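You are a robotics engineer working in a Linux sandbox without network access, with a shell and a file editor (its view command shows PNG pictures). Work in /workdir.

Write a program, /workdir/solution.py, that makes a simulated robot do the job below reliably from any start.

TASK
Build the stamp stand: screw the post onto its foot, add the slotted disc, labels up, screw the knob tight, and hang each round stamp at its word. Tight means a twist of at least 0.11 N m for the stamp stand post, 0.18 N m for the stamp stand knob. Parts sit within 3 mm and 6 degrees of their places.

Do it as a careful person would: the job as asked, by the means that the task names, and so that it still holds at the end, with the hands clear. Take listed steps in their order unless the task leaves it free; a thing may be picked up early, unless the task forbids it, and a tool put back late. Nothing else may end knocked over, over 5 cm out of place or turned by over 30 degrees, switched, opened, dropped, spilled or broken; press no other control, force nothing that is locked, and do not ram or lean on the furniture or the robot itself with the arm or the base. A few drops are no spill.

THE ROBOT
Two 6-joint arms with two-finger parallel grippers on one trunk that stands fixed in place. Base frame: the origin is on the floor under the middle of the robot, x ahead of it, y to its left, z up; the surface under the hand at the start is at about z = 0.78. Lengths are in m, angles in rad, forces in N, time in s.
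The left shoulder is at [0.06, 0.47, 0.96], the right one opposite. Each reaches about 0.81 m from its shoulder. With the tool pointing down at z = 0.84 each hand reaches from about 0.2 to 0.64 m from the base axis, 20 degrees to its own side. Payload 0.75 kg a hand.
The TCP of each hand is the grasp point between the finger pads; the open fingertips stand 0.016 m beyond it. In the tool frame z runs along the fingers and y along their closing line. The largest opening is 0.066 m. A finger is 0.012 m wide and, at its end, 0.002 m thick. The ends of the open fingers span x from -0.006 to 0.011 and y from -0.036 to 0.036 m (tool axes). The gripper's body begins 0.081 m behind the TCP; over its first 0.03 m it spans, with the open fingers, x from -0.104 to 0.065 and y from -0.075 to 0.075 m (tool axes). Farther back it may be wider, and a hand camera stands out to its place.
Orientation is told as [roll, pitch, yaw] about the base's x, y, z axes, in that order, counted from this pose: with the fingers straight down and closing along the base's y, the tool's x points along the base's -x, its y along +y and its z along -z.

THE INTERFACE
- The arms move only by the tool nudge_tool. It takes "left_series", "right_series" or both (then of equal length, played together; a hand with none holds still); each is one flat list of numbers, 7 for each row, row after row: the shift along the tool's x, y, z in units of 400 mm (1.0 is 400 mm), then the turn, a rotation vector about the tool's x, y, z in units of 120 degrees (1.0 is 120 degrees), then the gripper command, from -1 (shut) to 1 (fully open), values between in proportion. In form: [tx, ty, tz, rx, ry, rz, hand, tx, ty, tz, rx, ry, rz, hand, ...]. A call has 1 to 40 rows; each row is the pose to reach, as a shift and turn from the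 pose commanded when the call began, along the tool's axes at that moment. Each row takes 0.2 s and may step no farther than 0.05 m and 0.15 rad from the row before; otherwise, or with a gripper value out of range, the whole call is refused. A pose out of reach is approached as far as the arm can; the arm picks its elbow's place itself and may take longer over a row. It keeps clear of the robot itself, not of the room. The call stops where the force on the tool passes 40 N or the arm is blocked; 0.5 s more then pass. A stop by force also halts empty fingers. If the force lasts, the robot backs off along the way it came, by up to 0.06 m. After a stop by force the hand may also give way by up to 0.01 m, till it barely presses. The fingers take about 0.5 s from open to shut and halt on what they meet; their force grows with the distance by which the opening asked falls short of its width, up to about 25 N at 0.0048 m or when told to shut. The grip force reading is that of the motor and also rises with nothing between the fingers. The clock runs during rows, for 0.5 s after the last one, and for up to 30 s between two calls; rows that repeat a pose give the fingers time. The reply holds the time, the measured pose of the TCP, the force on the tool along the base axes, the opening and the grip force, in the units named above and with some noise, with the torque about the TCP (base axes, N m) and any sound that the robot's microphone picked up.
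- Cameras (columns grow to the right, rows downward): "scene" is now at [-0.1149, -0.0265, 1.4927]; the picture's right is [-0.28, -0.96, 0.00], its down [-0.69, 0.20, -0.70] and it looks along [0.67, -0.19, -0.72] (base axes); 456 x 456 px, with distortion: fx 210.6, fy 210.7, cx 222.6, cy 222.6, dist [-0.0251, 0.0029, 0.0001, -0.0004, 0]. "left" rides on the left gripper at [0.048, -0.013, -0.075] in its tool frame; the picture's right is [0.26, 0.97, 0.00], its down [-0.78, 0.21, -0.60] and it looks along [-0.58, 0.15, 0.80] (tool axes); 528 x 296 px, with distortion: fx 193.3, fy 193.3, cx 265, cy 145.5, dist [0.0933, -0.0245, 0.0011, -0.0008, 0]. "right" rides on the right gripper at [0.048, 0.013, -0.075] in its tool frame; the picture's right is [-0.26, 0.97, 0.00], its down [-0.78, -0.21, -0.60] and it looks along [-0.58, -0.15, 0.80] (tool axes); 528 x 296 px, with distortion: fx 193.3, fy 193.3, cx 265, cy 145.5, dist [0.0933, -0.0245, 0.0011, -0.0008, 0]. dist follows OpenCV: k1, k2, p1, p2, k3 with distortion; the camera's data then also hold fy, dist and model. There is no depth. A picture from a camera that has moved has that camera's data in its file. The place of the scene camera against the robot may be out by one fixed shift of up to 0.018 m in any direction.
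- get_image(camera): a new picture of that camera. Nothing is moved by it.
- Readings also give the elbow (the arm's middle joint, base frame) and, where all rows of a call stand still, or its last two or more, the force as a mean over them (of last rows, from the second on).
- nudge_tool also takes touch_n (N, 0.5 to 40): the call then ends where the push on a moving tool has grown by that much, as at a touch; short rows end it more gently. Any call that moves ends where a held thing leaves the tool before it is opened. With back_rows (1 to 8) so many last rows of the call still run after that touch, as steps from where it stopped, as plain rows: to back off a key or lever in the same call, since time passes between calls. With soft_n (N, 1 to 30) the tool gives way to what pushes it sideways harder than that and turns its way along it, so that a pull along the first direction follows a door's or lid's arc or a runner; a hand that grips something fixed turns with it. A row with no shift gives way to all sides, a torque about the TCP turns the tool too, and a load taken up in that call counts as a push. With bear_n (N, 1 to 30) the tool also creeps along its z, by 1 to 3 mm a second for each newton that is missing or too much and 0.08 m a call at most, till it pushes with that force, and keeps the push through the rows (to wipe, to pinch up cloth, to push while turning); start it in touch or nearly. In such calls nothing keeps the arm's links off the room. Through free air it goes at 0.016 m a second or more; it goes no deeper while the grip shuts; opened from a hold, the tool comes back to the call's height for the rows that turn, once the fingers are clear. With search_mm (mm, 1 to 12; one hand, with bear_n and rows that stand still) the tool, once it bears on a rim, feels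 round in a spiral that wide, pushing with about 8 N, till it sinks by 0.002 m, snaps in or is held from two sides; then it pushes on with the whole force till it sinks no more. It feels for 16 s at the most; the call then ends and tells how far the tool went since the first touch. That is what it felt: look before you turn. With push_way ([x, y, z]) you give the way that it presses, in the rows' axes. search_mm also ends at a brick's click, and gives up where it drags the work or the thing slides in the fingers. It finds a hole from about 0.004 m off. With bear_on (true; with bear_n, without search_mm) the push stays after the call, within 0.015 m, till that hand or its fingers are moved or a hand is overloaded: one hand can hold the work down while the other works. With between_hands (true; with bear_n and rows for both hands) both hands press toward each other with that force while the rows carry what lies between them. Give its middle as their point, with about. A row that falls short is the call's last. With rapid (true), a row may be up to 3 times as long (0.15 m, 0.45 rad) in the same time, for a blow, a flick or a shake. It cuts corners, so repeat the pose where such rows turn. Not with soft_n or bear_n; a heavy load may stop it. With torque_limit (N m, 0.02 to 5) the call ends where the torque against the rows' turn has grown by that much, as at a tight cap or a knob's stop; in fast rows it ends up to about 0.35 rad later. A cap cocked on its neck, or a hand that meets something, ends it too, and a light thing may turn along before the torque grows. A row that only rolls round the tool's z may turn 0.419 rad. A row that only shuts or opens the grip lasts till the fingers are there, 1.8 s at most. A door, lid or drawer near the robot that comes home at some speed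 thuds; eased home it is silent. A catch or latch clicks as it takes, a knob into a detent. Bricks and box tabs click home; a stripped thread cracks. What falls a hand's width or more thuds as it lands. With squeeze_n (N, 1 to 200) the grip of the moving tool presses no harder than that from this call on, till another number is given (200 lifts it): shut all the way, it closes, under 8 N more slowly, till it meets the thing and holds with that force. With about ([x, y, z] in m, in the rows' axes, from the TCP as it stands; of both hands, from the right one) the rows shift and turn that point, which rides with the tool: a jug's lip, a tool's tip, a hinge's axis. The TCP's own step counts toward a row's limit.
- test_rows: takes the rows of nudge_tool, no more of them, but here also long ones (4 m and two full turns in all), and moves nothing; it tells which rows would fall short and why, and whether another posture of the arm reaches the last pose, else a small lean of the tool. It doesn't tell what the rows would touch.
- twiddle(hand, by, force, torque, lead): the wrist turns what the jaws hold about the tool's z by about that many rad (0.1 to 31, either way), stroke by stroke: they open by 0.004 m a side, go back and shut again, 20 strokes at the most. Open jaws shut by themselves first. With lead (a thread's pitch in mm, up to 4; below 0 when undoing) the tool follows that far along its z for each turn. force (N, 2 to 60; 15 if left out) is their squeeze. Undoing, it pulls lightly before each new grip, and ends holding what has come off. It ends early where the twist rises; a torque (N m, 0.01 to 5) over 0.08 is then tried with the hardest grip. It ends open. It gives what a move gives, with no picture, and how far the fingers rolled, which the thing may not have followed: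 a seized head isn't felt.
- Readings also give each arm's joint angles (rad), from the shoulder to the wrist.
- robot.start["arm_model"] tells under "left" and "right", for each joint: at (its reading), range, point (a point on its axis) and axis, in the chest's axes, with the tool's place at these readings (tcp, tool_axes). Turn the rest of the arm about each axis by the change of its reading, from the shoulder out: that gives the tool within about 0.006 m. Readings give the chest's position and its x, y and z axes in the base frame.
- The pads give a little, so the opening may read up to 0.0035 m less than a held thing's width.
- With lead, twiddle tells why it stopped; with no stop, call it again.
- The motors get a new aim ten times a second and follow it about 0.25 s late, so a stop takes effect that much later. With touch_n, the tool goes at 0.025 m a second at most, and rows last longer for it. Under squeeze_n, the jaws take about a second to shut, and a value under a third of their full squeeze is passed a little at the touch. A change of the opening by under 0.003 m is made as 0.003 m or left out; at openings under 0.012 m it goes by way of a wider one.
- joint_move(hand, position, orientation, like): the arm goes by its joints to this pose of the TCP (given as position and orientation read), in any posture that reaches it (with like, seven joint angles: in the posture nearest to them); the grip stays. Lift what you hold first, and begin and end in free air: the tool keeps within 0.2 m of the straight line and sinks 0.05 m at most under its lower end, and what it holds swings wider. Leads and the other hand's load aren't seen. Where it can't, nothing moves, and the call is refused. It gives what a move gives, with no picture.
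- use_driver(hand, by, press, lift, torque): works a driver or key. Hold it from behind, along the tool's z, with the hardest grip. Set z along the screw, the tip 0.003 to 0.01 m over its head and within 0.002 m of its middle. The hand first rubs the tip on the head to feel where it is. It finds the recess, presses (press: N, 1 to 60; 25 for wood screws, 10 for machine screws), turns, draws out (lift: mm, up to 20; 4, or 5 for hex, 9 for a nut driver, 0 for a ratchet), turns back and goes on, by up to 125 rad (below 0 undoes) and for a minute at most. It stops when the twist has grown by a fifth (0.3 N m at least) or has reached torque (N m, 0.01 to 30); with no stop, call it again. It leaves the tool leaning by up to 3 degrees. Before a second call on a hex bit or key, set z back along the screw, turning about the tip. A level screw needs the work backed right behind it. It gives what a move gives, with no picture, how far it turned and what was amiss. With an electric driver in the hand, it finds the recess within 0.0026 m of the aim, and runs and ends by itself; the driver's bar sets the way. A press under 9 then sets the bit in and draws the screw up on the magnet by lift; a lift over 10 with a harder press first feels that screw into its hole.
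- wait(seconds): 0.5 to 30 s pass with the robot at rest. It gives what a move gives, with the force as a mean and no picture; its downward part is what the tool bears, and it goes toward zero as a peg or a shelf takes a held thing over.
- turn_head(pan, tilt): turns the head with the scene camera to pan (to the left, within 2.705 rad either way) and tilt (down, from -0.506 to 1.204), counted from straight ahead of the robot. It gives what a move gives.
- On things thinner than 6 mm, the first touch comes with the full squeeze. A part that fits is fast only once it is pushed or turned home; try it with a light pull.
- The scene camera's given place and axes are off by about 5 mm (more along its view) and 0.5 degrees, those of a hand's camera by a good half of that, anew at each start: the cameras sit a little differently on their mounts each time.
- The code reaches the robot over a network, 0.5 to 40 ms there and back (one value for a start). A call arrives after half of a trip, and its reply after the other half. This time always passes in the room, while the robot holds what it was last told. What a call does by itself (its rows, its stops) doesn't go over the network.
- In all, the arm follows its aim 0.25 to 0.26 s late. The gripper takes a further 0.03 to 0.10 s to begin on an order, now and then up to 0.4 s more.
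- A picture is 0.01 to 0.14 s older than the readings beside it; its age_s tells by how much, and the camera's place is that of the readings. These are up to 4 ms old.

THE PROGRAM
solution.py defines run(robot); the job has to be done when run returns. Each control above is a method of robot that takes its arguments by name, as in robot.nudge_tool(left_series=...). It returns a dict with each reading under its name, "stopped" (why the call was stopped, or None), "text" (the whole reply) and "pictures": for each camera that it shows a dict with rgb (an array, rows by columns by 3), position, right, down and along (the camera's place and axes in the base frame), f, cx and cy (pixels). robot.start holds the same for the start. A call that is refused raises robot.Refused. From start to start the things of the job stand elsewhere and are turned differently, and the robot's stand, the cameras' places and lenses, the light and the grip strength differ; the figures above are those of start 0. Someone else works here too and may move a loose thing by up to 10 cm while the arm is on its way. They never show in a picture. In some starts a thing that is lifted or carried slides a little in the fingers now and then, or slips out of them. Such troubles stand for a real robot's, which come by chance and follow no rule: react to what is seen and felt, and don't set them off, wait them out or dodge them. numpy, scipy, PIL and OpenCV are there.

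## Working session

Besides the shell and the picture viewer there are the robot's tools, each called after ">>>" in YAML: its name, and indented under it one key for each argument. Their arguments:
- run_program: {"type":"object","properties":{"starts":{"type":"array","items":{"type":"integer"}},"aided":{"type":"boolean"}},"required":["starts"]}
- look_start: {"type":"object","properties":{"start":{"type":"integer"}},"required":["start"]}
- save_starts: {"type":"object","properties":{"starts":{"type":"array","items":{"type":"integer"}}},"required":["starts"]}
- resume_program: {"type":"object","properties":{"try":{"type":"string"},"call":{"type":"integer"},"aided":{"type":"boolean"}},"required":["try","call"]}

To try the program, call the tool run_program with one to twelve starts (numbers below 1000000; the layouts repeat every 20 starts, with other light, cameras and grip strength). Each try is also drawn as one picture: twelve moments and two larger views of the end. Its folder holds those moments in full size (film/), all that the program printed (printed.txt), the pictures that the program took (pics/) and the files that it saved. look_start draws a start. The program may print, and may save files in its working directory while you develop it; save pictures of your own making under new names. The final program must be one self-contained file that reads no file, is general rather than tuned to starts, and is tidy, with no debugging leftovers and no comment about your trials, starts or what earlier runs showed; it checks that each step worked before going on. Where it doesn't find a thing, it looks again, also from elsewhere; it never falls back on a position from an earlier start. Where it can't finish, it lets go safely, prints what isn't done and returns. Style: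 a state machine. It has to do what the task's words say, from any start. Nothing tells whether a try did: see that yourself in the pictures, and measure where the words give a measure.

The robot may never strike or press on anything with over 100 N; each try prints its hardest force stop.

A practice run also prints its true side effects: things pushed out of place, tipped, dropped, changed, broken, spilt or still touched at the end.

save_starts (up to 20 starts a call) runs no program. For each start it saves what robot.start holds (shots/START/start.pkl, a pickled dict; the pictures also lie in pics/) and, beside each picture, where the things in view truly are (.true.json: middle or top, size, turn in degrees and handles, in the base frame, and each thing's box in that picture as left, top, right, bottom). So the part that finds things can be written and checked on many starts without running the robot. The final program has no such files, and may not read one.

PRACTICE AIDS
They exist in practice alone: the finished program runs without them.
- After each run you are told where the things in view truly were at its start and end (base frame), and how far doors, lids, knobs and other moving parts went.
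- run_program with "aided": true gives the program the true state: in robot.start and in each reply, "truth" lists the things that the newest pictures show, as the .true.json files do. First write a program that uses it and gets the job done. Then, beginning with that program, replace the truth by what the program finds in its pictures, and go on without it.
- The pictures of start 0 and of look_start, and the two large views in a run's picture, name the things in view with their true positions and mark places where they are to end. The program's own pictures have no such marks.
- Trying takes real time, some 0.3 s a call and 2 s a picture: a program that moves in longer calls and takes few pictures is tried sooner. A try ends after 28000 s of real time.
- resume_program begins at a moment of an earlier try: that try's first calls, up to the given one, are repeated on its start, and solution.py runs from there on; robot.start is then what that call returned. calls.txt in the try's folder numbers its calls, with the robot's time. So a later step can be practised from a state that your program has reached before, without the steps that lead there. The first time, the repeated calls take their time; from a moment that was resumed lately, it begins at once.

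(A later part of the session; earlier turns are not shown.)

```bash
cd /workdir; cat src/f_bench.py
```

```text
from e_room import *  # BUILD
# ---------------------------------------------------------------- looking and handling

# Views of the desk: the place looked at (x, y), and the hand's yaw and lean in degrees.
SURVEY = {
    "left": ((0.25, -0.1, 0, -10), (0.4, 0.0, 0, -10), (0.4, 0.05, 30, -10), (0.55, 0.05, 90, -10),
             (0.4, 0.1, 60, -10), (0.4, 0.08, 10, 20), (0.25, 0.2, -90, -10), (0.35, 0.2, -120, -10)),
    "right": ((0.4, -0.45, -120, -10), (0.45, -0.4, -90, -10), (0.55, -0.05, -90, -10), (0.45, -0.4, -60, -10),
              (0.4, -0.45, -30, -10), (0.4, -0.25, -30, -10), (0.25, -0.1, 0, -10), (0.35, -0.25, 30, 20),
              (0.4, -0.3, 60, -10), (0.35, -0.35, 120, -10), (0.4, -0.35, 150, -10), (0.4, -0.25, 150, -10),
              (0.4, -0.15, 150, -10)),
}
PARKED = {"left": tool_pose((0.27, 0.36, 1.05), -0.4), "right": tool_pose((0.28, -0.48, 1.05), 0.0)}
CLOSE_UP = [0.005, 0.005, 0.0015, 0.01, 0.01, 0.05]
HELD = [0.001, 0.001, 0.001, 0.015, 0.03, 0.05]     # the spreads of a part that has stayed put in the fingers
SLIPPED = [0.003, 0.003, 0.003, 0.03, 0.06, 0.05]
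PADS = frame(None, (0.003, 0, Fingers.TIP - 0.003))  # what a held part swings about


def called(name):
    return f"the {name} stamp" if name in WORDS else f"the {name}"


class Lost(Trouble):
    """A part is not where it was."""

    def __init__(self, name):
        super().__init__(f"{called(name)} is not where it was")
        self.name = name


class Bench:
    """Both arms at the desk: finding parts, picking them up and setting them down."""

    def __init__(self, robot):
        self.left, self.right = self.arms = Arm(robot, "left"), Arm(robot, "right")
        self.room = Room()
        self.area = []     # places where parts have stood; the desk between them is free to use
        self.origins = {}  # where each part was last picked up
        self.missed = {}   # where a part has failed to show since then

    # ------------------------------------------------------------ getting about

    def balls(self, arm):
        hand = hand_balls(max(arm.opening, arm.aimed_opening))
        return np.vstack([hand, part_balls(arm.held, arm.hold)]) if arm.held else hand

    def aloft(self, arm, pose):
        return self.room.aloft(pose, self.balls(arm))

    def park(self, arm):
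        if apart(arm.pose, PARKED[arm.side]) > 0.03:
            arm.regain_track()
            arm.move(self.aloft(arm, arm.pose), PARKED[arm.side])

    def travel(self, arm, pose):
        """Goes up clear of all parts, across and down to the pose, the other arm out of the way."""
        self.park(self.left if arm is self.right else self.right)
        arm.regain_track()
        if apart(arm.pose, pose) < 0.005 and arm.miss(at_height(pose, arm.pose[2, 3])) < 0.008:
            arm.move(pose, speed=SLOW)
        else:
            arm.move(self.aloft(arm, arm.pose), self.aloft(arm, pose), pose)

    # ------------------------------------------------------------ looking

    def views(self, arm, outlooks, distance=0.28, z=DESK_Z + 0.03):
        found, hand = [], hand_balls(FULL_OPENING)
        arm.aimed_opening = 0.0 if arm.held else FULL_OPENING
        for x, y, yaw, lean in outlooks:
            pose = arm.view_pose(np.array([x, y, z]), np.radians(yaw), np.radians(lean), distance)
            if pose is not None and self.area:
                pose = shifted(pose, [-self.room.trespass(apply(pose, hand[:, :3]), hand[:, 3]), 0, 0])
            if pose is not None and arm.reaches(pose):
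                self.travel(arm, pose)
                found.append(self.look_at_held(arm) if arm.held else arm.look())
        return found

    def survey(self):
        return [view for arm in self.arms for view in self.views(arm, SURVEY[arm.side])]

    def views_round(self, middle, radius, distance):
        """Views from four sides of places on a circle, a little above this middle."""
        arm = self.left if middle[1] > 0 else self.right
        yaws = arm.linkage.heading(middle) + np.radians([-135, -45, 45, 135])
        outlooks = [(*(middle[:2] + radius * spokes(yaw)[0][:2]), np.degrees(yaw), -10) for yaw in yaws]
        return self.views(arm, outlooks, distance, middle[2] + 0.02)

    def calibrate(self, views):
        """Finds the arms' errors from the fingers and from parts that several views show."""
        calibration = Calibration(self.arms)
        for arm in self.arms:
            sights = [Sight(view, Fingers(view.opening), inverse(arm.mount), [0.004] * 3 + [0.005] * 3, 20)
                      for view in views if view.arm is arm]
            for sight in sorted(sights, key=lambda sight: -sight.support)[:3]:
                calibration.add(None, sight)
        calibration.solve()
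        for view in views:
            view.mask_fingers()
        for names, slack in ((("disc", "foot", *WORDS[:8]), 0.025), (tuple(FACES), 0.004)):
            calibration.forget_parts()
            for name, (place, sights) in find_all(names, views, slack).items():
                calibration.places[name] = place
                for sight in sights:
                    calibration.add(name, sight)
            calibration.solve()
        for name, place in calibration.places.items():
            self.room.put(name, place)
            self.area.append(place[:2, 3])

    def find_on_desk(self, name, views):
        """Looks for a part apart from all the others, and again from near by if in doubt; returns its place or None."""
        taken = [(middle, radius + 0.004) for middle, radius in self.room.footprints(but=name)]
        plan = Plan(high=(self.room.back + 0.1, 0.42))
        for _ in range(2):
            merit, place = find_loose(name, views, plan, taken)
            log("refind", name, merit, place is not None and place[:3, 2:].T, truth(name))  # BUILD
            if merit < CONVINCING / 2:
                break
            middle, radius = footprint(name, place)
            if merit < CERTAIN:
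                near = Plan(middle - radius - 0.05, middle + radius + 0.05)
                merit, place = find_loose(name, self.views_round(np.r_[middle, DESK_Z], 0.0, 0.27), near, taken)
                log("closer", name, merit, place is not None and place[:3, 2:].T, truth(name))  # BUILD
            if merit > (CERTAIN if middle[0] > self.room.back + 0.02 else CONVINCING + 0.05):
                return place
            taken.append((middle, radius))
        return None

    def sight(self, view, name, reach=0.005):
        """Fits a part about at its place, leaving out what other parts may cover."""
        expected = self.room.places[name]
        others = {other: place for other, place in self.room.places.items() if other != name}
        offsets = [0 * UP] if name == "disc" else [0 * UP, *(0.6 * reach * spokes(np.arange(4) * np.pi / 2)[0])]
        return best_sight(view.without(others, above=top_of(name, expected) - 0.01), name,
                          [shifted(expected, offset) for offset in offsets], LYING if lies(expected) else CLOSE_UP, reach)

    def locate(self, view, name, reach=0.005):
        """Corrects a part's place from a picture taken near it.

        A part that does not show is lost, unless a search has already found it at this same place."""
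        sight, expected = self.sight(view, name, reach), self.room.places[name]
        log("locate", name, sight, expected)  # BUILD
        found_again = name in self.missed and apart(self.missed[name], expected) < 0.004
        if sight.count >= 14 and sight.convincing:
            place = sight.place
            self.room.places[name] = place if lies(place) else standing(place[:2, 3], place[2, 3], yaw_of(place))
        elif sight.count >= 14 and not found_again:
            self.missed[name] = expected
            raise Lost(name)
        return self.room.places[name]

    def look_at_held(self, arm, strict=False):
        """Measures how the part lies in the fingers, where it may have slid or swung; returns the picture."""
        if not self.grips(arm, arm.held):
            raise Trouble(f"{called(arm.held)} has left the fingers")
        view = arm.look()
        places = [shifted(arm.pose @ PADS @ frame(rot_y(swing)) @ inverse(PADS) @ arm.hold, -slide * UP)
                  for slide in (0, 0.005, 0.01) for swing in (0, -0.06, 0.06, -0.13, 0.13, -0.22, 0.22)]
        sight = best_sight(view, arm.held, places, SLIPPED, 0.004, sight_of(view, arm.held, places[0], HELD, 0.001))
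        log("held", arm.held, sight, arm.pose @ arm.hold)  # BUILD
        if sight.convincing:
            arm.hold = arm.mount @ sight.pose
        elif strict:
            raise Trouble(f"{called(arm.held)} does not lie in the fingers as it was gripped")
        return view.without({arm.held: arm.pose @ arm.hold})

    # ------------------------------------------------------------ picking up and setting down

    @staticmethod
    def grips(arm, name):
        return -0.005 < arm.opening - GRIPS[name][1] < 0.002

    def close_on(self, arm, name):
        arm.set_opening(0.0)
        if not self.grips(arm, name):
            log("opening", arm.opening)  # BUILD
            raise Lost(name)

    def grip(self, arm, name, pose):
        """Grips the part as planned, following any small shift of it."""
        planned = inverse(self.room.places[name]) @ pose
        arm.aimed_opening = gape(name)
        self.travel(arm, backed_off(pose))
        pose = self.locate(arm.look(), name) @ planned
        arm.move(backed_off(pose, HOVER / 2), pose, speed=SLOW)
        arm.settle(self.locate(arm.look(), name, 0.003) @ planned, 0.0012)
        log("grip", name, between(self.room.places[name] @ planned, arm.pose) * 1000, truth(name))  # BUILD
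        self.close_on(arm, name)
        self.origins[name] = self.room.places.pop(name)
        self.missed.pop(name, None)
        arm.held, arm.hold = name, inverse(arm.pose) @ self.origins[name]
        arm.hold[1, 3] = 0.0
        if name != "disc":
            arm.hold = arm.hold @ frame(rot_z(np.arctan2(-arm.hold[1, 0], arm.hold[1, 1])))

    def pick(self, arm, name, pose):
        self.grip(arm, name, pose)
        arm.move(shifted(arm.pose, 0.004 * UP), backed_off(arm.pose), speed=SLOW)

    def let_go(self, arm, place):
        """Opens the fingers round the part, which rests at this place, and draws them back."""
        name, arm.held = arm.held, None
        self.room.places[name] = frame(rot_z(yaw_of(arm.pose @ arm.hold)), place[:3, 3])
        arm.set_opening(gape(name))
        arm.back_off(HOVER)

    def set_down(self, arm, spot, pose):
        """Stands the held part at the spot, the hand turned as in this pose."""
        name = arm.held
        self.travel(arm, backed_off(pose))
        self.look_at_held(arm)
        pose = upright_hand(pose, arm.hold, spot)
        arm.move(shifted(pose, 0.005 * UP), speed=SLOW)
        arm.move(shifted(pose, -0.001 * UP), speed=SLOW, free=False)
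        self.let_go(arm, spot)
        self.locate(arm.look(), name)

    def put_back(self, arm):
        """Stands the held part where it came from, or as near to that as the hand can."""
        name, origin = arm.held, standing(self.origins[arm.held][:2, 3])
        for spot in (origin, *self.free_spots(name, origin)):
            cost, pose = self.room.best_yaw(arm, name, Goal(spot), arm.lean)
            if cost < np.inf:
                return self.set_down(arm, spot, pose)
        raise Trouble(f"there is no room to set down {called(name)}")

    def free_spots(self, name, here, keep_off=()):
        """Places within the parts' area, but outside these circles, where the part could stand; the nearest first."""
        xy = Plan(np.min(self.area, axis=0), np.max(self.area, axis=0)).xy[::8, ::8].reshape(-1, 2)
        others = [(middle, radius + SHAPES[name].radius + 0.016) for middle, radius in self.room.footprints(but=name)]
        for middle, radius in (*others, *keep_off):
            xy = xy[np.linalg.norm(xy - middle, axis=1) > radius]
        return sorted(map(standing, xy), key=lambda spot: apart(spot, here))

    def plan_shift(self, name, goals, keep_off, limit):
        """A way for either arm to stand the part where the right hand can take it well for these goals.

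        Returns the arm, its poses at both ends and the new place, or None."""
        here, best = self.room.places[name], (limit, None)
        firsts = [(lean_cost(lean) + cost, arm, lean, pose)
                  for arm in self.arms for lean in (RIGHTING_LEANS if lies(here) else LEANS)
                  for cost, pose in [self.room.best_yaw(arm, name, Goal(here), lean)]]
        least = cheapest(*firsts)[0] + (self.room.best_grasp(self.right, name, *goals)[0] if goals else 0.0)
        for spot in self.free_spots(name, here, keep_off):
            carry = 4 * apart(spot, here)
            if least + carry < best[0]:
                limit = best[0] - cheapest(*firsts)[0] - carry
                onward = self.room.best_grasp(self.right, name, Goal(spot), *goals, limit=limit)[0]
                for first, arm, lean, pose in firsts:
                    if first + carry + onward < best[0]:
                        second, end = self.room.best_yaw(arm, name, Goal(spot), lean)
                        best = cheapest(best, (first + second + carry + onward, (arm, pose, end, spot)))
        return best[1]

    def shift(self, name, goals, keep_off, limit):
        """Carries out the best such way; tells whether there was one."""
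        plan = self.plan_shift(name, goals, keep_off, limit)
        if plan:
            arm, pose, end, spot = plan
            log("shift", name, arm.side, spot[:2, 3], 180 - np.degrees(tilt_of(pose)))  # BUILD
            self.pick(arm, name, pose)
            self.set_down(arm, spot, end)
        return bool(plan)
```

```bash
cd /workdir; cat src/g_job.py
```

```text
from f_bench import *  # BUILD
# ---------------------------------------------------------------- the job

# What a part sits on, and three heights: of its seat over that part's base, of the stud's tip over
# the seat, and of the place over the seat where the part rests before it is screwed down.
Seat = collections.namedtuple("Seat", "base height stud rest")
SEATS = {"post": Seat("foot", 0.0225, 0.0118, 0.0048), "disc": Seat("post", 0.084, 0.032, 0.0),
         "knob": Seat("disc", 0.02, 0.012, 0.0075)}
TIGHT = {"post": (0.11, 0.18), "knob": (0.18, 0.25)}  # the twist asked, and the twist aimed at (N m)
ROLL_LIMIT = 2.7                  # of the wrist, either way
NECK_AT, HEAD_AT = 0.0675, 0.051  # a hung stamp's distance from the post, and its head's underside
ENTRY, LIFTED = 0.0355, 0.022     # a stamp goes into its slot from this far out, and this much raised
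STAND_REACH = 0.135               # stamps that stand nearer to the post can be in the way
EASY = 2.5                        # the cost of a grasp that is not worth improving
PATIENCE = 6                      # failures after which a part is given up


class State(enum.Enum):
    SURVEY = enum.auto()
    PLACE_POST = enum.auto()
    SCREW_POST = enum.auto()
    PLACE_DISC = enum.auto()
    PLACE_KNOB = enum.auto()
    SCREW_KNOB = enum.auto()
    READ_LABELS = enum.auto()
    HANG_STAMP = enum.auto()
    CHECK = enum.auto()
    RECOVER = enum.auto()
    SEARCH = enum.auto()
    FINISH = enum.auto()
    END = enum.auto()


class Job:
    """The state machine. Each step records what it has achieved, and the next state follows from that."""

    def __init__(self, robot):
        self.robot = robot
        self.bench = Bench(robot)
        self.room, self.arms, self.arm = self.bench.room, self.bench.arms, self.bench.right
        self.places = self.room.places
        self.mounted, self.tight = set(), set()
        self.missing = set()  # parts to look for; the foot stands for the whole stand
        self.slots = {}       # the turn of each word's slot from the disc's x axis
        self.labels_read = self.checked = False
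        self.part, self.trouble, self.failures = "foot", None, collections.Counter()
        self.state = State.SURVEY

    def run(self):
        steps = {
            State.SURVEY: self.survey,
            State.PLACE_POST: lambda: self.place("post"),
            State.SCREW_POST: lambda: self.screw("post"),
            State.PLACE_DISC: self.place_disc,
            State.PLACE_KNOB: lambda: self.place("knob"),
            State.SCREW_KNOB: lambda: self.screw("knob"),
            State.READ_LABELS: self.read_labels,
            State.HANG_STAMP: self.hang_next,
            State.CHECK: self.check,
            State.RECOVER: self.recover,
            State.SEARCH: self.search,
            State.FINISH: self.finish,
        }
        while self.state is not State.END:
            checkpoint(self)  # BUILD
            try:
                steps[self.state]()
                self.state = self.next_state()
            except (Trouble, self.robot.Refused) as trouble:
                print(f"{self.state.name}: {trouble}")
                log("TROUBLE", trouble)  # BUILD
                self.state = self.state_after(trouble)
        self.report()

    def next_state(self):
        """The first step that is still to do."""
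        if self.state is State.FINISH:
            return State.END
        for state, due in ((State.FINISH, any(map(self.given_up, ("foot", *SEATS)))),
                           (State.SURVEY, not self.places),
                           (State.SEARCH, self.sought()),
                           (State.PLACE_POST, "post" not in self.mounted),
                           (State.SCREW_POST, "post" not in self.tight),
                           (State.PLACE_DISC, "disc" not in self.mounted),
                           (State.PLACE_KNOB, "knob" not in self.mounted),
                           (State.SCREW_KNOB, "knob" not in self.tight),
                           (State.READ_LABELS, not self.labels_read),
                           (State.HANG_STAMP, self.loose_stamps()),
                           (State.CHECK, not self.checked)):
            if due:
                return state
        return State.FINISH

    def state_after(self, trouble):
        """Notes a failure and what it puts in doubt."""
        if self.state is State.FINISH:
            return State.END
        self.trouble = trouble
        self.failures[self.part] += 1
        lost = trouble.name if isinstance(trouble, Lost) else None
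        self.missing |= {lost} if lost in WORDS else {lost or self.part, "foot"}
        return State.FINISH if self.state is State.RECOVER and self.given_up(self.part) else State.RECOVER

    def given_up(self, name):
        return self.failures[name] >= PATIENCE

    def sought(self):
        return [name for name in ("foot", *SEATS, *WORDS) if name in self.missing and not self.given_up(name)]

    def loose_stamps(self):
        return [word for word in WORDS if word not in self.mounted and not self.given_up(word)]

    def report(self):
        undone = [f"{called(name)} is not in its place" for name in (*SEATS, *WORDS) if name not in self.mounted]
        undone += [f"the {name} is not tight" for name in TIGHT if name not in self.tight]
        undone += [] if undone or self.checked else ["the last check"]
        print("Not done: " + "; ".join(undone) + "." if undone else "The stamp stand is built.")

    # ------------------------------------------------------------ where things belong

    def seat(self, name, raised=0.0):
        if name in WORDS:
            slot = self.places["disc"] @ frame(rot_z(self.slots[name]))
            return slot @ frame(None, (NECK_AT, 0, Disc.PLATE - HEAD_AT + raised))
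        return shifted(self.places[SEATS[name].base], (SEATS[name].height + raised) * UP)

    def goal(self, name):
        seat = self.seat(name)
        if name in WORDS:
            return Goal(seat, (ENTRY * seat[:3, 0] + LIFTED * UP, LIFTED * UP), ("disc",), yaw_of(seat))
        return Goal(seat, ((SEATS[name].stud + 0.015) * UP,), ("foot", "post", "disc"))

    def centre_stand(self, place):
        """Notes that the stand's axis runs through this place."""
        for name in {"foot"} | self.mounted - set(WORDS):
            self.places[name] = shifted(self.places[name], (place - self.places[name])[:3, 3] * [1, 1, 0])
        for word in self.mounted & set(WORDS):
            self.places[word] = self.seat(word)

    def locate_stand(self, view, name):
        """Corrects the place of the whole stand from one of its parts."""
        self.centre_stand(self.bench.locate(view, name))

    # ------------------------------------------------------------ getting a part into the hand

    def direct_grasp(self, name, limit=np.inf):
        return self.room.best_grasp(self.arm, name, Goal(self.places[name]), self.goal(name), limit=limit)

    def shift_aside(self, name, goals=(), keep_off=(), limit=np.inf):
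        """Stands the part where the right hand can take it well; tells whether there was such a place."""
        if name in WORDS:
            keep_off = (*keep_off, (self.places["foot"][:2, 3], STAND_REACH))
        return self.bench.shift(name, goals, keep_off, limit)

    def make_room(self, name):
        """Moves away the nearest stamp that stands close to this part, if there is one."""
        middle, radius = footprint(name, self.places[name])
        distances = {word: np.linalg.norm(self.places[word][:2, 3] - middle)
                     for word in self.loose_stamps() if word != name}
        return any(self.shift_aside(word, keep_off=[(middle, radius + 0.12)])
                   for word in sorted(distances, key=distances.get) if distances[word] < radius + 0.12)

    def take(self, name):
        """Gets the part into the right hand; returns the hand's pose for putting it in its place."""
        self.part = name
        if self.arm.held == name:
            cost, pose = self.room.best_yaw(self.arm, name, self.goal(name), self.arm.lean)
            if cost < np.inf:
                return pose
        if self.arm.held:
            self.bench.put_back(self.arm)
        for _ in range(5):
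            cost, poses = self.direct_grasp(name)
            log("take", name, cost, poses and 180 - np.degrees(tilt_of(poses[0])))  # BUILD
            if cost > EASY and self.shift_aside(name, [self.goal(name)], limit=cost - 1.5):
                cost, poses = self.direct_grasp(name)
            if poses:
                self.bench.pick(self.arm, name, poses[0])
                return poses[1]
            if not self.make_room(name):
                break
        raise Trouble(f"there is no way to take {called(name)}")

    # ------------------------------------------------------------ building the stand

    def survey(self):
        self.bench.calibrate(self.bench.survey())
        if "foot" not in self.places or len(self.places) < 6:
            self.places.clear()
            raise Trouble("too few of the parts show")
        self.missing = set(SHAPES) - set(self.places)

    def in_the_way(self, word):
        """Whether the stamp would be hard to take with the disc above it."""
        if self.distance(word) > STAND_REACH:
            return False
        room = copy.deepcopy(self.room)
        room.places["disc"] = self.seat("disc")
        return not room.best_grasp(self.arm, word, Goal(self.places[word]), limit=1.6)[1]

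    def place_disc(self):
        """The disc will hide the post, so the post is located first, from the pose that the hand will have."""
        self.part = "disc"
        for word in filter(self.in_the_way, self.loose_stamps()):
            self.shift_aside(word)
        _, poses = self.room.best_grasp(self.arm, "disc", self.goal("disc"))
        if poses:
            self.arm.aimed_opening = gape("disc")
            self.bench.travel(self.arm, shifted(poses[0], (SEATS["disc"].stud + 0.01) * UP))
            self.locate_stand(self.arm.look(), "post")
        self.place("disc")

    def look_in_hand(self, pose, base):
        """Locates the held part, which the hand is to hold upright in this pose, and the stand by its base."""
        view = self.bench.look_at_held(self.arm, strict=self.failures[self.part] < 2)
        if tilt_of(pose @ self.arm.hold) > 0.25:
            raise Trouble(f"{called(self.arm.held)} has swung in the fingers")
        if self.arm.held != "disc":
            self.locate_stand(view, base)

    def place(self, name):
        """Slides a part onto its stud, trying round about the first aim where it does not go on."""
        arm, (base, _, stud, rest) = self.arm, SEATS[name]
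        pose = self.take(name)

        def hand(raised):
            return shifted(upright_hand(pose, arm.hold, self.seat(name, raised)), offset)

        def press_to(raised):
            """Lowers the part toward this height over its seat; returns how far it stays short, as felt and as seen."""
            arm.move(hand(raised), speed=SLOW / 2, free=False)
            felt = (arm.pose - hand(raised))[2, 3]
            self.look_in_hand(pose, base)
            log("short", felt * 1000, (arm.pose @ arm.hold - self.seat(name, raised))[:3, 3] * 1000, arm.reply["right_ft_force"], truth(name, base))  # BUILD
            return felt, (arm.pose @ arm.hold - self.seat(name, raised))[2, 3]

        def goes_on():
            """Whether the part passes the stud's tip, and then comes to rest where it should."""
            felt, seen = press_to(stud - 0.005)
            if felt > 0.0022 or seen > 0.003:
                return False
            felt, seen = press_to(rest - 0.0045)
            return 0.0015 < felt < 0.0068 and seen < 0.0075 and apart(arm.pose @ arm.hold, self.seat(name)) < 0.004
        for offset in (0 * UP, *(0.0014 * spokes(np.array([0, 2, 4, 1, 3, 5]) * np.pi / 3 + self.failures[name])[0])):
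            self.bench.travel(arm, hand(stud + 0.01))
            self.look_in_hand(pose, base)
            arm.glide(hand(stud + 0.01), hand(stud + 0.002), 0.0007)
            log("over", name, truth(name, base))  # BUILD
            if goes_on():
                break
        else:
            raise Trouble(f"the {name} does not go onto the stud")
        arm.ease_off()
        self.bench.let_go(arm, self.seat(name, rest))
        found = self.bench.locate(arm.look(), name)
        log("placed", truth(name, base))  # BUILD
        if apart(found, self.seat(name)) > 0.005 or (found - self.seat(name, rest))[2, 3] > 0.0035:
            raise Lost(name)
        self.mounted.add(name)
        self.tight.discard(name)

    def grip_to_turn(self, name, roll):
        """Grips the part on the tool's axis, the wrist rolled this far, and bears down on the stand."""
        arm = self.arm

        def hand():
            place = self.places[name]
            return grasp(name, place, arm.linkage.heading(place[:3, 3]) - roll, 0.0, off_axis=0.0)
        if not arm.bends_to(hand()) or arm.linkage.overreach(hand(), arm.FULL_REACH).any():
            raise Trouble("the stand is out of reach")
        arm.aimed_opening = gape(name)
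        arm.regain_track()
        if np.linalg.norm((arm.pose - hand())[:3, 3]) < 0.01:
            arm.roll(roll - arm.angles[5])
        else:
            self.bench.travel(arm, backed_off(hand()))
            self.locate_stand(arm.look(), name)
        arm.move(hand(), speed=SLOW)
        self.locate_stand(arm.look(), name)
        arm.settle(hand(), 0.001)
        self.bench.close_on(arm, name)
        arm.bear_down(0.0035)

    def gap(self, name):
        return (self.places[name] - self.seat(name))[2, 3]

    def run_down(self, name):
        """One long stroke, slower near the seat; tells whether the twist rose."""
        step = 0.41 if self.gap(name) > 0.002 else 0.2
        stopped = self.arm.roll(ROLL_LIMIT - self.arm.angles[5], step, torque_limit=0.1)
        log("stroke", step, bool(stopped), self.arm.angles[5], self.arm.twist(), self.arm.reply["right_ft_force"], truth(name, "foot", "disc"))  # BUILD
        return bool(stopped)

    def tighten(self, name):
        """Turns on in short steps till the twist is ample, or stays enough as the fingers slide; returns the twists."""
        (asked, aim), twists = TIGHT[name], []
        while len(twists) < 8 or len(twists) < 30 and max(twists[-6:]) > 0.07:
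            self.arm.roll(0.06)
            twists.append(self.arm.twist(3))
            log("tighten", twists[-1], truth(name, "foot", "disc"))  # BUILD
            ample = twists[-1] > aim + 0.05 or sum(twists[-2:]) > 2 * aim
            if ample or len(twists) >= 14 and np.mean(twists[len(twists) // 2:]) > asked + 0.4 / len(twists):
                self.tight.add(name)
                break
        return twists

    def screw(self, name):
        """Runs the part down in long strokes, then tightens it."""
        arm, self.part, seated = self.arm, name, False
        for _ in range(14):
            self.grip_to_turn(name, -1.5 if seated else -ROLL_LIMIT)
            seated = self.tighten(name)[-1] > 0.07 if seated else self.run_down(name)
            arm.ease_off()
            arm.set_opening(gape(name))
            if name in self.tight:
                break
        else:
            raise Trouble(f"the {name} does not come tight")
        arm.back_off(HOVER)
        view = arm.look()
        self.locate_stand(view, name)
        self.locate_stand(view, SEATS[name].base)
        log("gap", self.gap(name) * 1000, truth(name, "foot", "disc"))  # BUILD
        if self.gap(name) > 0.003:
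            self.tight.remove(name)
            raise Trouble(f"the {name} is not down on its seat")

    # ------------------------------------------------------------ hanging the stamps

    def views_of_disc(self):
        self.part = "disc"
        return self.bench.views_round(self.places["disc"][:3, 3], 0.0, 0.2)

    def read_labels(self):
        """Matches the labels to the stamps by their colours."""
        sights = []
        for view in self.views_of_disc():
            self.locate_stand(view, "disc")
            sights.append(sight_of(view, "disc", self.places["disc"], CLOSE_UP, 0.002))
        likeness = label_colours(sights)
        labels, words = linear_sum_assignment(-likeness)
        log("labels", [WORDS[k] for k in words], likeness[labels, words])  # BUILD
        if np.sort(likeness[labels, words])[1] < 0.15:
            raise Trouble("the labels are not clear")
        self.slots = {WORDS[word]: label * np.pi / 5 for label, word in zip(labels, words)}
        self.centre_stand(self.places["disc"])
        self.labels_read = True

    def hang_next(self):
        """Hangs a stamp: first those close to the stand, then those that are easy to take."""
        self.checked = False
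        words = sorted(self.loose_stamps(), key=lambda word: (self.failures[word], self.distance(word)))
        begun = (word for word in words if word == self.arm.held or hangs(word, self.places[word]))
        easy = (word for word in words if self.distance(word) < STAND_REACH and not self.failures[word]
                or self.direct_grasp(word, EASY)[1])
        self.part = word = next(itertools.chain(begun, easy, words))
        if word == self.arm.held or not hangs(word, self.places[word]):
            self.thread_in(word)
        else:
            self.grip_hanging(word)
        for attempt in range(3):
            if attempt:
                self.grip_hanging(word)
            if self.seat_stamp(word):
                return self.mounted.add(word)
        raise Trouble(f"the {word} stamp does not stay at the end of its slot")

    def distance(self, word):
        return apart(self.places[word], self.places["foot"]) if word in self.places else 0.0

    def hand_at_slot(self, pose, out, raised):
        """The pose, turned as the given one, that holds the stamp this far out from its seat and raised."""
        seat = self.seat(self.arm.held, raised)
        return upright_hand(pose, self.arm.hold, shifted(seat, out * seat[:3, 0]))

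    def thread_in(self, word):
        """Takes the stamp and slides its neck into its slot."""
        pose = self.take(word)
        self.bench.travel(self.arm, self.bench.aloft(self.arm, self.hand_at_slot(pose, ENTRY, LIFTED)))
        self.look_in_hand(pose, "disc")
        self.arm.move(self.hand_at_slot(pose, ENTRY, LIFTED))
        self.look_in_hand(pose, "disc")
        entry, mouth, end = (self.hand_at_slot(pose, out, LIFTED) for out in (ENTRY, 0.0235, 0.0))
        self.arm.glide(entry, mouth, 0.001)
        self.arm.move(end, speed=SLOW / 2, free=False)
        log("in", between(self.seat(word), self.arm.pose @ self.arm.hold)[:3] * 1000, truth(word, "disc"))  # BUILD

    def grip_hanging(self, word):
        goal = Goal(self.places[word], touching=("disc",), facing=yaw_of(self.seat(word)))
        cost, poses = self.room.best_grasp(self.arm, word, goal)
        if not poses:
            raise Trouble(f"there is no way to take the hanging {word} stamp")
        self.bench.grip(self.arm, word, poses[0])

    def seat_stamp(self, word):
        """Lowers the held stamp at the end of its slot and lets go; tells whether it hangs well."""
        arm = self.arm
        arm.move(*(self.hand_at_slot(arm.pose, -0.0015, raised) for raised in (0.003, -0.001)),
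                 speed=SLOW / 2, free=False)
        self.bench.let_go(arm, self.seat(word))
        view = arm.look()
        found = self.bench.locate(view, word)
        self.locate_stand(view, "disc")
        miss = between(self.seat(word), found)[:3]
        log("hung", word, miss * 1000, truth(word, "disc"))  # BUILD
        return miss[0] < 0.0018 and np.linalg.norm(miss) < 0.0035

    def check(self):
        """Looks at the finished stand from all sides."""
        misses = collections.defaultdict(list)
        for view in self.views_of_disc():
            self.locate_stand(view, "disc")
            for name in sorted(self.mounted - {"post", "disc"}):
                sight = self.bench.sight(view, name, 0.003)
                if sight.count and sight.shown > 0.5:
                    miss = np.linalg.norm(between(self.places[name], sight.place)[:3])
                    misses[name].append(miss if sight.convincing else np.inf)
        for name, seen in misses.items():
            log("check", name, np.array(seen) * 1000)  # BUILD
            if min(seen) > 0.0025:
                self.part = name
                raise Lost(name)
        self.checked = True

    # ------------------------------------------------------------ when something has gone wrong

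    def recover(self):
        """Raises the hands, and empties them unless it is only the stand that has to be found again."""
        only_stand = isinstance(self.trouble, Lost) and self.trouble.name in ("foot", "disc")
        for arm in self.arms:
            self.withdraw(arm)
            if arm.held and (arm.held == "disc" or not only_stand):
                self.bench.put_back(arm)
                self.withdraw(arm)

    def withdraw(self, arm):
        """Takes the hand up clear of all parts, noting the loss of what it held."""
        arm.rest(1.0)
        if arm.held:
            arm.set_opening(0.0)
            if not self.bench.grips(arm, arm.held):
                self.places[arm.held] = standing(arm.pose[:2, 3])
                self.missing.add(arm.held)
                arm.held = None
        if arm.held in WORDS and "disc" in self.mounted:
            stamp = arm.pose @ arm.hold
            out = (stamp - self.places["disc"])[:3, 3] * [1, 1, 0]
            if stamp[2, 3] < self.places["disc"][2, 3] and np.linalg.norm(out) < NECK_AT + ENTRY - 0.004:
                arm.push(unit(out) * (NECK_AT + ENTRY) - out)
        if not arm.held and arm.aimed_opening == 0:
            arm.set_opening(min(arm.opening + 0.012, FULL_OPENING))
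        if self.bench.aloft(arm, arm.pose)[2, 3] > arm.pose[2, 3] + 0.002:
            arm.push(HOVER * (UP if arm.held else -arm.pose[:3, 2]))
            arm.regain_track()
            arm.move(self.bench.aloft(arm, arm.pose))

    def search(self):
        """Looks for a missing part: round where it was, then farther round, then all over the desk."""
        self.part = name = self.sought()[0]
        last = self.places.get("disc" if name == "foot" and "disc" in self.mounted else name, self.places["foot"])
        views = []
        for radius in (0.0, 0.12, None):
            views += self.bench.survey() if radius is None else self.bench.views_round(last[:3, 3], radius, 0.28)
            if self.find_stand(views) if name == "foot" else self.find_part(name, views):
                return self.missing.remove(name)
        print(f"There is no sign of {called(name)}.")
        self.failures[name] = PATIENCE

    def find_stand(self, views):
        """Finds the stand by its topmost part that shows; parts that should be above that are then missing."""
        self.labels_read = False
        heights = {"knob": self.places["knob"][2, 3] if "knob" in self.mounted else None,
                   "disc": self.seat("disc")[2, 3] if "post" in self.tight else None, "foot": DESK_Z}
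        for name, height in heights.items():
            merit, place, _ = find(name, views, Plan(), base=height) if height else (0.0, None, [])
            log("stand by", name, merit, place is not None and place[:3, 3], truth(name))  # BUILD
            if merit > CONVINCING:
                break
        else:
            return False
        if name == "foot":
            self.missing |= self.mounted - {"post"}
        elif name == "disc":
            self.places["disc"] = place
            self.mounted.add("disc")
            self.missing = self.missing - {"disc"} | self.mounted & {"knob"}
        else:
            self.missing -= {"disc", "knob"}
        self.centre_stand(place)
        return True

    def find_part(self, name, views):
        """Finds a part on the stand or on the desk. A stamp on the stand is left to be seated again."""
        self.mounted.discard(name)
        if self.slots if name in WORDS else name == "post" or SEATS[name].base in self.mounted:
            way = np.array([0.012, 0, 0] if name in WORDS else [0, 0, SEATS[name].rest])
            merit, place = likeliest(*(confirm(name, views, self.seat(name) @ frame(None, way * share), CLOSE_UP)
                                       for share in (0, 0.5, 1)))
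            log("on stand", name, merit, truth(name))  # BUILD
            if merit > (CONVINCING if name in WORDS else CERTAIN):
                self.places[name] = standing(place[:2, 3], place[2, 3], yaw_of(place))
                self.mounted |= {name} - set(WORDS)
                return True
        place = self.bench.find_on_desk(name, views)
        if place is not None:
            self.places[name] = place
        return place is not None

    def finish(self):
        for arm in self.arms:
            self.withdraw(arm)
            if arm.held:
                self.bench.put_back(arm)
        for arm in self.arms:
            self.bench.park(arm)


def run(robot):
    Job(robot).run()
```

```bash
cd /workdir; cat src/e_room.py src/d_arm.py
```

```text
from d_arm import *  # BUILD
# ---------------------------------------------------------------- planning

ROOMY, SNUG = 0.012, 0.003  # clearance that is ample, and the least that will do
HOVER = 0.04                # how far from a part the hand stops to look
# Where each part is gripped: the fingertips' height on it, and its width there.
GRIPS = {word: (0.054, 0.0212) for word in WORDS}
GRIPS.update(post=(0.064, 0.02), knob=(0.003, 0.03), disc=(0.0065, 0.026))
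LEANS = np.radians([0, 12, 22, -12, 32, -22, 42])
RIGHTING_LEANS = np.radians([42, -42, 52, -52, 62, -62, 72])  # for standing up a part that lies
YAWS = np.radians(np.arange(-150, 151, 15))  # counted from the arm's heading
HAND_BOXES = (((-25, -77, -110), (25, 77, -75)), ((41, -29, -110), (69, 29, -67)),
              ((-106, -30, -140), (-30, 30, -85)), ((-40, -40, -200), (40, 40, -140)))


def gape(name):
    """The opening with which the fingers go round a part."""
    return GRIPS[name][1] + 0.011


def hand_balls(opening):
    """The hand as balls (x, y, z, radius) in the tool's frame."""
    fingers, balls = Fingers(opening), []
    for side in (-1, 1):
        for back in np.array([0, 5, 10, 16, 23, 31, 40, 50, 60, 72, 85]) / 1000:
            corners = np.array([fingers.corner(side, *which, back) for which in ((0, 0), (0, 1), (1, 1), (1, 0))])
            balls += [(*point, 0.04 * back) for point in (*corners, *(corners + np.roll(corners, 1, 0)) / 2)]
    for low, high in HAND_BOXES:
        grid = np.meshgrid(*(np.linspace(a, b, (b - a) // 22 + 2) / 1000 for a, b in zip(low, high)))
        balls += [(*point, 0.008) for point in np.stack(grid, -1).reshape(-1, 3)]
    return np.array(balls)


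def part_balls(name, hold):
    """A held part as balls in the tool's frame."""
    points = np.vstack(hoops(name, 0.02))
    return np.c_[apply(hold, points), np.zeros(len(points))]


def grasp(name, place, yaw, lean, off_axis=0.003):
    """The tool's pose for gripping an upright part; the pads' middle lies off the tool's axis."""
    turned = tool_pose((0, 0, 0), yaw, lean)
    pad = np.array([off_axis, 0, Fingers.TIP - 0.005])
    lowest = min(apply(turned, Fingers(0).corner(1, near, 0, 0))[2] for near in (0, 1))
    return shifted(turned, place[:3, 3] + np.r_[-apply(turned, pad)[:2], GRIPS[name][0] - lowest])


def lean_cost(lean):
    return 1.5 * abs(lean) + 3 * lean ** 2 + 0.2 * (lean < 0)


def upright_hand(pose, hold, place):
    """The pose, corrected so that the held part stands upright at the place."""
    R = turn_onto((pose @ hold)[:3, 2], UP) @ pose[:3, :3]
    return frame(R, place[:3, 3] - R @ hold[:3, 3])


def backed_off(pose, distance=HOVER):
    return shifted(pose, -distance * pose[:3, 2])


def cheapest(*options):
    return min(options, key=lambda option: option[0])


class Goal:
    """A place for a part, with the shifts (m) from which it is brought there.

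    touching names the parts that it is to touch; facing is the yaw from which the camera sees best."""

    def __init__(self, place, shifts=(), touching=(), facing=None):
        self.place, self.shifts, self.touching, self.facing = place, shifts, touching, facing

    def way(self, pose):
        return [shifted(pose, shift) for shift in self.shifts] + [pose] if self.shifts else [backed_off(pose), pose]


class Room:
    """Where the parts are, and how far a hand keeps from them and from the rest of the desk."""
    # Things that are not part of the job stand behind it: how far behind, and how high at most.
    BEHIND = ((0.025, 0.075), (0.075, 0.19), (0.14, 1.0))

    def __init__(self):
        self.places = {}
        self.back = 0.0

    def put(self, name, place):
        self.places[name] = place
        self.back = max(self.back, place[0, 3] + SHAPES[name].radius)

    def footprints(self, but):
        return [footprint(name, place) for name, place in self.places.items() if name != but]

    def ceiling(self):
        """A height that clears all parts."""
        tops = [place[2, 3] + SHAPES[name].height for name, place in self.places.items()]
        return max(tops + [DESK_Z + SHAPES["post"].height]) + 0.022

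    def trespass(self, points, radii):
        """How far these balls reach into the space where other things may stand."""
        return max(0, *((np.minimum(points[:, 0] - self.back - behind, DESK_Z + height - points[:, 2]) + radii).max()
                        for behind, height in self.BEHIND))

    def clearance(self, points, radii, ignoring=()):
        """How far these balls keep from the desk and the parts."""
        low = points[:, 2] < self.ceiling()
        points, radii = points[low], radii[low]
        gaps = [(points[:, 2] - DESK_Z - radii)[radii > 0.001].min(initial=ROOMY)]
        for name, place in self.places.items():
            shape = SHAPES[name]
            if name in ignoring or not len(points):
                continue
            local = apply(inverse(place), points)
            radial, z = np.hypot(local[:, 0], local[:, 1]), local[:, 2]
            if radial.min() < shape.radius + 2 * ROOMY:
                for radius, bottom, top in shape.solids:
                    beside, beyond = radial - radius, np.maximum(bottom - z, z - top)
                    outside = np.hypot(np.maximum(beside, 0), np.maximum(beyond, 0))
                    gaps.append((outside + np.minimum(np.maximum(beside, beyond), 0) - radii).min())
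        return min(gaps + [ROOMY])

    def aloft(self, pose, balls):
        """The pose raised until these balls clear all parts."""
        lowest = (apply(pose, balls[:, :3])[:, 2] - balls[:, 3]).min()
        return shifted(pose, max(self.ceiling() - lowest, 0) * UP)

    def way_cost(self, arm, way, balls, ignoring):
        """The cost of coming down to the first of these poses and going on through them."""
        top = self.aloft(way[0], balls)
        if not all(map(arm.reaches, way)) or not arm.bends_to(arm.drawn_in(top)):
            return np.inf
        poses = [arm.drawn_in(blend(a, b, share)) for a, b in zip([top, *way], way) for share in (0.25, 0.5, 0.75, 1)]
        points, radii = np.vstack([apply(pose, balls[:, :3]) for pose in poses]), np.tile(balls[:, 3], len(poses))
        gap = self.clearance(points, radii, ignoring)
        return np.inf if gap < SNUG else 6 * (1 - gap / ROOMY) ** 2 + 100 * self.trespass(points, radii)

    def best_yaw(self, arm, name, goal, lean):
        """The cheapest turn of the hand round the part's axis at this goal: the cost and the tool's pose."""
        if lies(goal.place):
            options = [(0.0, goal.place @ grasp(name, frame(), np.pi * (lean < 0), lean))]
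        else:
            yaws, costs = arm.linkage.heading(goal.place[:3, 3]) + YAWS, 0.1 * abs(YAWS)
            if goal.facing is not None:
                costs = costs + 0.25 * wrap(yaws - goal.facing) ** 2
            options = ((cost, grasp(name, goal.place, yaw, lean)) for cost, yaw in sorted(zip(costs, yaws)))
        hand, best = hand_balls(gape(name)), (np.inf, None)
        for cost, pose in options:
            if cost >= best[0]:
                break
            if arm.reaches(pose):
                balls = np.vstack([hand, part_balls(name, inverse(pose) @ goal.place)])
                cost += self.way_cost(arm, goal.way(pose), balls, (name, *goal.touching))
                best = cheapest(best, (cost, pose))
        return best

    def best_grasp(self, arm, name, *goals, limit=np.inf):
        """The cheapest grasp that suits all these goals: the cost and the tool's pose at each."""
        best = (limit, None)
        for lean in LEANS:
            cost, poses = lean_cost(lean), []
            for goal in goals:
                if cost < best[0]:
                    more, pose = self.best_yaw(arm, name, goal, lean)
                    cost, poses = cost + more, [*poses, pose]
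            best = cheapest(best, (cost, poses))
        return best if best[1] else (np.inf, None)
from c_find import *  # BUILD
# ---------------------------------------------------------------- moving an arm

FULL_OPENING = 0.066
FAST, SLOW = 0.17, 0.05  # m/s


class Trouble(Exception):
    """A step did not go as planned."""


class Arm:
    """One arm. Poses given to it are true ones; it allows for its errors, sag and friction."""
    ROW_TIME = 0.2
    EASY_REACH, FULL_REACH = 0.585, 0.593  # from the shoulder to the wrist
    # A joint rests off its aim by its sag, and trails it by its friction: rad, and rad per N m of weight.
    SAG = np.array([[0, 7, 6.6, 0, 0, 0], [0, 2.2, 0, 22, 5, 0]]) / 1000
    FRICTION = np.array([[2, 6.5, 7.3, 0.8, 1.5, 2], [0, 2.1, 0, 0, 0, 0]]) / 1000
    LEVERS = np.array([0.45, 0.45, 0.35, 0.2, 0.2, 0.07])      # m at the work per rad

    def __init__(self, robot, side):
        self.robot, self.side = robot, side
        shoulder = [0.06, 0.47 if side == "left" else -0.47, 0.96]
        self.nominal, self.linkage = Linkage(shoulder), Linkage(shoulder)
        picture = robot.start["pictures"][side]
        u, _, v = np.linalg.svd(np.array([picture["right"], picture["down"], picture["along"]]).T)
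        self.given_mount = inverse(read_pose(robot.start, side)) @ frame(u @ v, picture["position"])
        self.set_errors(np.zeros(18))
        self.light = None
        self.held, self.hold = None, None  # the part in the fingers and its frame in the tool's
        self.aimed_opening = FULL_OPENING
        self.lag = {-1: np.zeros(6), 1: np.zeros(6)}  # learnt rest of each joint's error, by its way
        self.read(robot.start)
        self.lose_track()

    def set_errors(self, errors):
        self.errors, self.offsets = errors, errors[:6]
        self.linkage.base = self.nominal.base @ nudge(errors[6:12])
        self.mount = self.given_mount @ nudge(errors[12:])

    def read(self, reply):
        """Takes the joint angles that best suit both the joints' and the tool's readings."""
        self.reply = reply
        mirror = -1 if self.side == "left" else 1
        angles = np.delete(reply[self.side + "_joint angles"], 2) * [mirror, 1, 1, mirror, 1, mirror]
        tool, axes, points = self.nominal.chain(angles)
        measured = read_pose(reply, self.side)
        J = np.vstack([np.cross(axes, tool[:3, 3] - points).T / 0.0001, axes.T / 0.001, np.eye(6) / 0.0005])
        error = np.r_[(measured - tool)[:3, 3] / 0.0001, rotvec(measured[:3, :3] @ tool[:3, :3].T) / 0.001, np.zeros(6)]
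        self.angles = angles + np.linalg.lstsq(J, error, rcond=None)[0]
        self.opening = reply[self.side + "_opening"]

    def pose_at(self, angles):
        return self.linkage.pose(angles + self.offsets)

    def angles_for(self, pose):
        return self.linkage.angles(pose) - self.offsets

    @property
    def pose(self):
        return self.pose_at(self.angles)

    @property
    def lean(self):
        """The hand's lean while the held part is upright."""
        return np.arctan2(-self.hold[0, 2], -self.hold[2, 2])

    def reaches(self, pose):
        return self.bends_to(pose) and not self.linkage.overreach(pose, self.EASY_REACH).any()

    def bends_to(self, pose):
        return self.linkage.within_limits(self.angles_for(pose))

    def drawn_in(self, pose):
        return shifted(pose, self.linkage.overreach(pose, self.FULL_REACH))

    def view_pose(self, target, yaw, lean, distance):
        """A pose that shows the target just above the fingertips, leaning more where the reach asks it."""
        heading = self.linkage.heading(target)
        eye_to_target = self.mount[:3, 3] + distance * unit(np.array([-0.23, 0, 1]))
        for extra in np.radians(np.arange(0, 51, 5)):
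            R = rot(-extra * spokes(heading)[1]) @ tool_pose(target, yaw, lean)[:3, :3]
            pose = frame(R, target - R @ eye_to_target)
            if self.reaches(pose):
                return pose
        return None

    def look(self):
        return View(self.robot.get_image(camera=self.side)["pictures"][self.side], self)

    def aim(self, angles, ways):
        """The command that brings the joints to these angles, each moving its way (-1, 0 or 1)."""
        weight = self.nominal.gravity(angles)
        lag = (self.lag[1] * (1 + ways) + self.lag[-1] * (1 - ways)) / 2
        sag, friction = self.SAG[0] + self.SAG[1] * weight, self.FRICTION[0] + self.FRICTION[1] * abs(weight)
        return self.nominal.pose(angles - sag - lag + ways * friction)

    def lose_track(self):
        """After a call that moved the robot's aim by itself, that aim is only roughly known."""
        self.command, self.tracking = self.aim(self.angles, np.zeros(6)), False

    def regain_track(self):
        """Gives the robot an absolute aim again; to be called in free air."""
        if not self.tracking:
            self.command = self.aim(self.angles, np.zeros(6))
            R = self.command[:3, :3] @ rot_y(np.pi)
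            turn = [np.arctan2(R[2, 1], R[2, 2]), -np.arcsin(R[2, 0]), np.arctan2(R[1, 0], R[0, 0])]
            try:
                self.read(self.robot.joint_move(hand=self.side, position=self.command[:3, 3].tolist(),
                                                orientation=[float(a) for a in turn],
                                                like=list(self.reply[self.side + "_joint angles"])))
                self.tracking = True
            except self.robot.Refused as refusal:
                print(f"The {self.side} arm goes on with a rough aim: {refusal}")

    def send(self, commands, **options):
        """Plays commanded poses as rows; returns why the robot stopped, or None."""
        rows, last = [], self.command
        for command in commands:
            step = between(last, command)
            count = int(max(np.linalg.norm(step[:3]) / 0.049, np.linalg.norm(step[3:]) / 0.147)) + 1
            rows += [blend(last, command, (k + 1) / count) for k in range(count)]
            last = command
        return self.play(rows, **options)

    def play(self, rows, **options):
        grip = float(np.clip(2 * self.aimed_opening / FULL_OPENING - 1, -1, 1))
        units = np.array([0.4] * 3 + [np.radians(120)] * 3)
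        for start in range(0, len(rows), 40):
            part = rows[start:start + 40]
            series = [float(x) for row in part for x in (*between(self.command, row) / units, grip)]
            self.read(self.robot.nudge_tool(**{self.side + "_series": series}, **options))
            self.command = part[-1]
            if self.reply["stopped"] or "bear_n" in options:
                self.lose_track()
                break
        return self.reply["stopped"]

    def leg(self, start, end, speed):
        """Poses along a straight leg, eased at its ends; the wrist rolls the way that it can."""
        def split(M):
            tilt = turn_onto(-UP, M[:3, 2])
            yaw = yaw_of(tilt.T @ M[:3, :3] @ rot_y(np.pi))
            heading = self.linkage.heading(M[:3, 3])
            return np.r_[M[:3, 3], rotvec(tilt), heading + wrap(yaw - heading)]
        a, b = split(start), split(end)
        seconds = max(np.linalg.norm((b - a)[:3]) / speed, np.linalg.norm((b - a)[3:]) / (3.2 * speed))
        count = int(np.ceil(seconds / self.ROW_TIME + 0.7))
        t = np.arange(1, count + 1) / count
        shares = t - 0.35 * np.sin(2 * np.pi * t) / (2 * np.pi)
        return [self.drawn_in(frame(rot(x[3:6]) @ rot_z(x[6]) @ rot_y(np.pi), x[:3]))
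                for x in a + shares[:, None] * (b - a)]

    def follow(self, poses, free=True, **options):
        """Takes the tool through these poses, one a row; in free air it learns from the result."""
        commands, ways, last = [], np.zeros(6), self.angles
        for pose in poses:
            angles = self.angles_for(pose)
            ways = np.where(abs(angles - last) * self.LEVERS > 0.00012, np.sign(angles - last), ways)
            commands.append(self.aim(angles, ways))
            last = angles
        resting = self.aim(last, ways * [1, 0, 0, 1, 1, 1])
        stopped = self.send(commands + [commands[-1], resting], **options)
        if free and self.tracking:
            gain = 0.6 if len(poses) < 8 else 0.25
            for way, lag in self.lag.items():
                lag += gain * np.clip(self.angles - last, -0.004, 0.004) * (ways == way)
        return stopped

    def move(self, *poses, speed=FAST, free=True, **options):
        path, start = [], self.pose
        for pose in poses:
            path += self.leg(start, pose, speed)
            start = pose
        stopped = self.follow(path, free, **options)
        if stopped:
            raise Trouble(f"the {self.side} arm stopped: {stopped}")

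    def miss(self, pose):
        error = between(pose, self.pose)
        return max(np.linalg.norm(error[:3]), 0.08 * np.linalg.norm(error[3:]))

    def settle(self, pose, tolerance=0.0006):
        """Corrects the tool's pose in free air until it is this close."""
        for _ in range(5):
            if self.miss(pose) < tolerance:
                break
            self.move(pose, speed=SLOW)

    def glide(self, start, end, tolerance):
        """Runs from start to end, again until it arrives no more than this to the side."""
        way = unit((end - start)[:3, 3])
        for attempt in range(4):
            if attempt or self.miss(start) > 0.004:
                self.move(start, speed=SLOW)
            for share in (0.55, 1.0):
                self.move(blend(start, end, share), speed=SLOW)
            if np.linalg.norm(np.cross(way, (self.pose - end)[:3, 3] * [1, 1, 0])) < tolerance * (1 + attempt / 4):
                break
        log("glide", attempt, (self.pose - end)[:3, 3] * 1000)  # BUILD

    def bear_down(self, depth):
        """Presses on what the tool rests on, by aiming this far below it."""
        angles = self.angles_for(shifted(self.pose, -depth * UP))
        self.send([self.aim(angles, np.sign(angles - self.angles) * [0, 1, 1, 0, 0, 0])])

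    def ease_off(self):
        self.send([self.aim(self.angles, np.zeros(6)) if self.tracking else shifted(self.command, 0.003 * UP)])

    def set_opening(self, opening, **options):
        self.aimed_opening = opening
        return self.send([self.command], **options)

    def roll(self, angle, step=0.41, **options):
        """Rolls the tool about its own axis, by step rad a row at most; returns why it stopped."""
        count = int(abs(angle) / step) + 1
        return self.play([self.command @ frame(rot_z(angle * (k + 1) / count)) for k in range(count)], **options)

    def push(self, step):
        """Shifts the tool by a short step, also where the robot's aim is only roughly known."""
        goal = shifted(self.pose, step)
        if self.tracking:
            self.move(goal, speed=SLOW * 1.5)
        else:
            step = self.drawn_in(goal)[:3, 3] - self.pose[:3, 3]
            self.send([shifted(self.command, step * share) for share in (0.15, 0.4, 0.7, 1, 1)])

    def back_off(self, distance):
        self.push(-distance * self.pose[:3, 2])

    def rest(self, seconds):
        self.read(self.robot.wait(seconds=seconds))

    def twist(self, readings=1):
        """The mean torque (N m) with which the hand turns its work clockwise."""
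        moments = [self.reply[self.side + "_moment"][2]]
        while len(moments) < readings:
            self.rest(0.5)
            moments.append(self.reply[self.side + "_moment"][2])
        return np.mean(moments)
```

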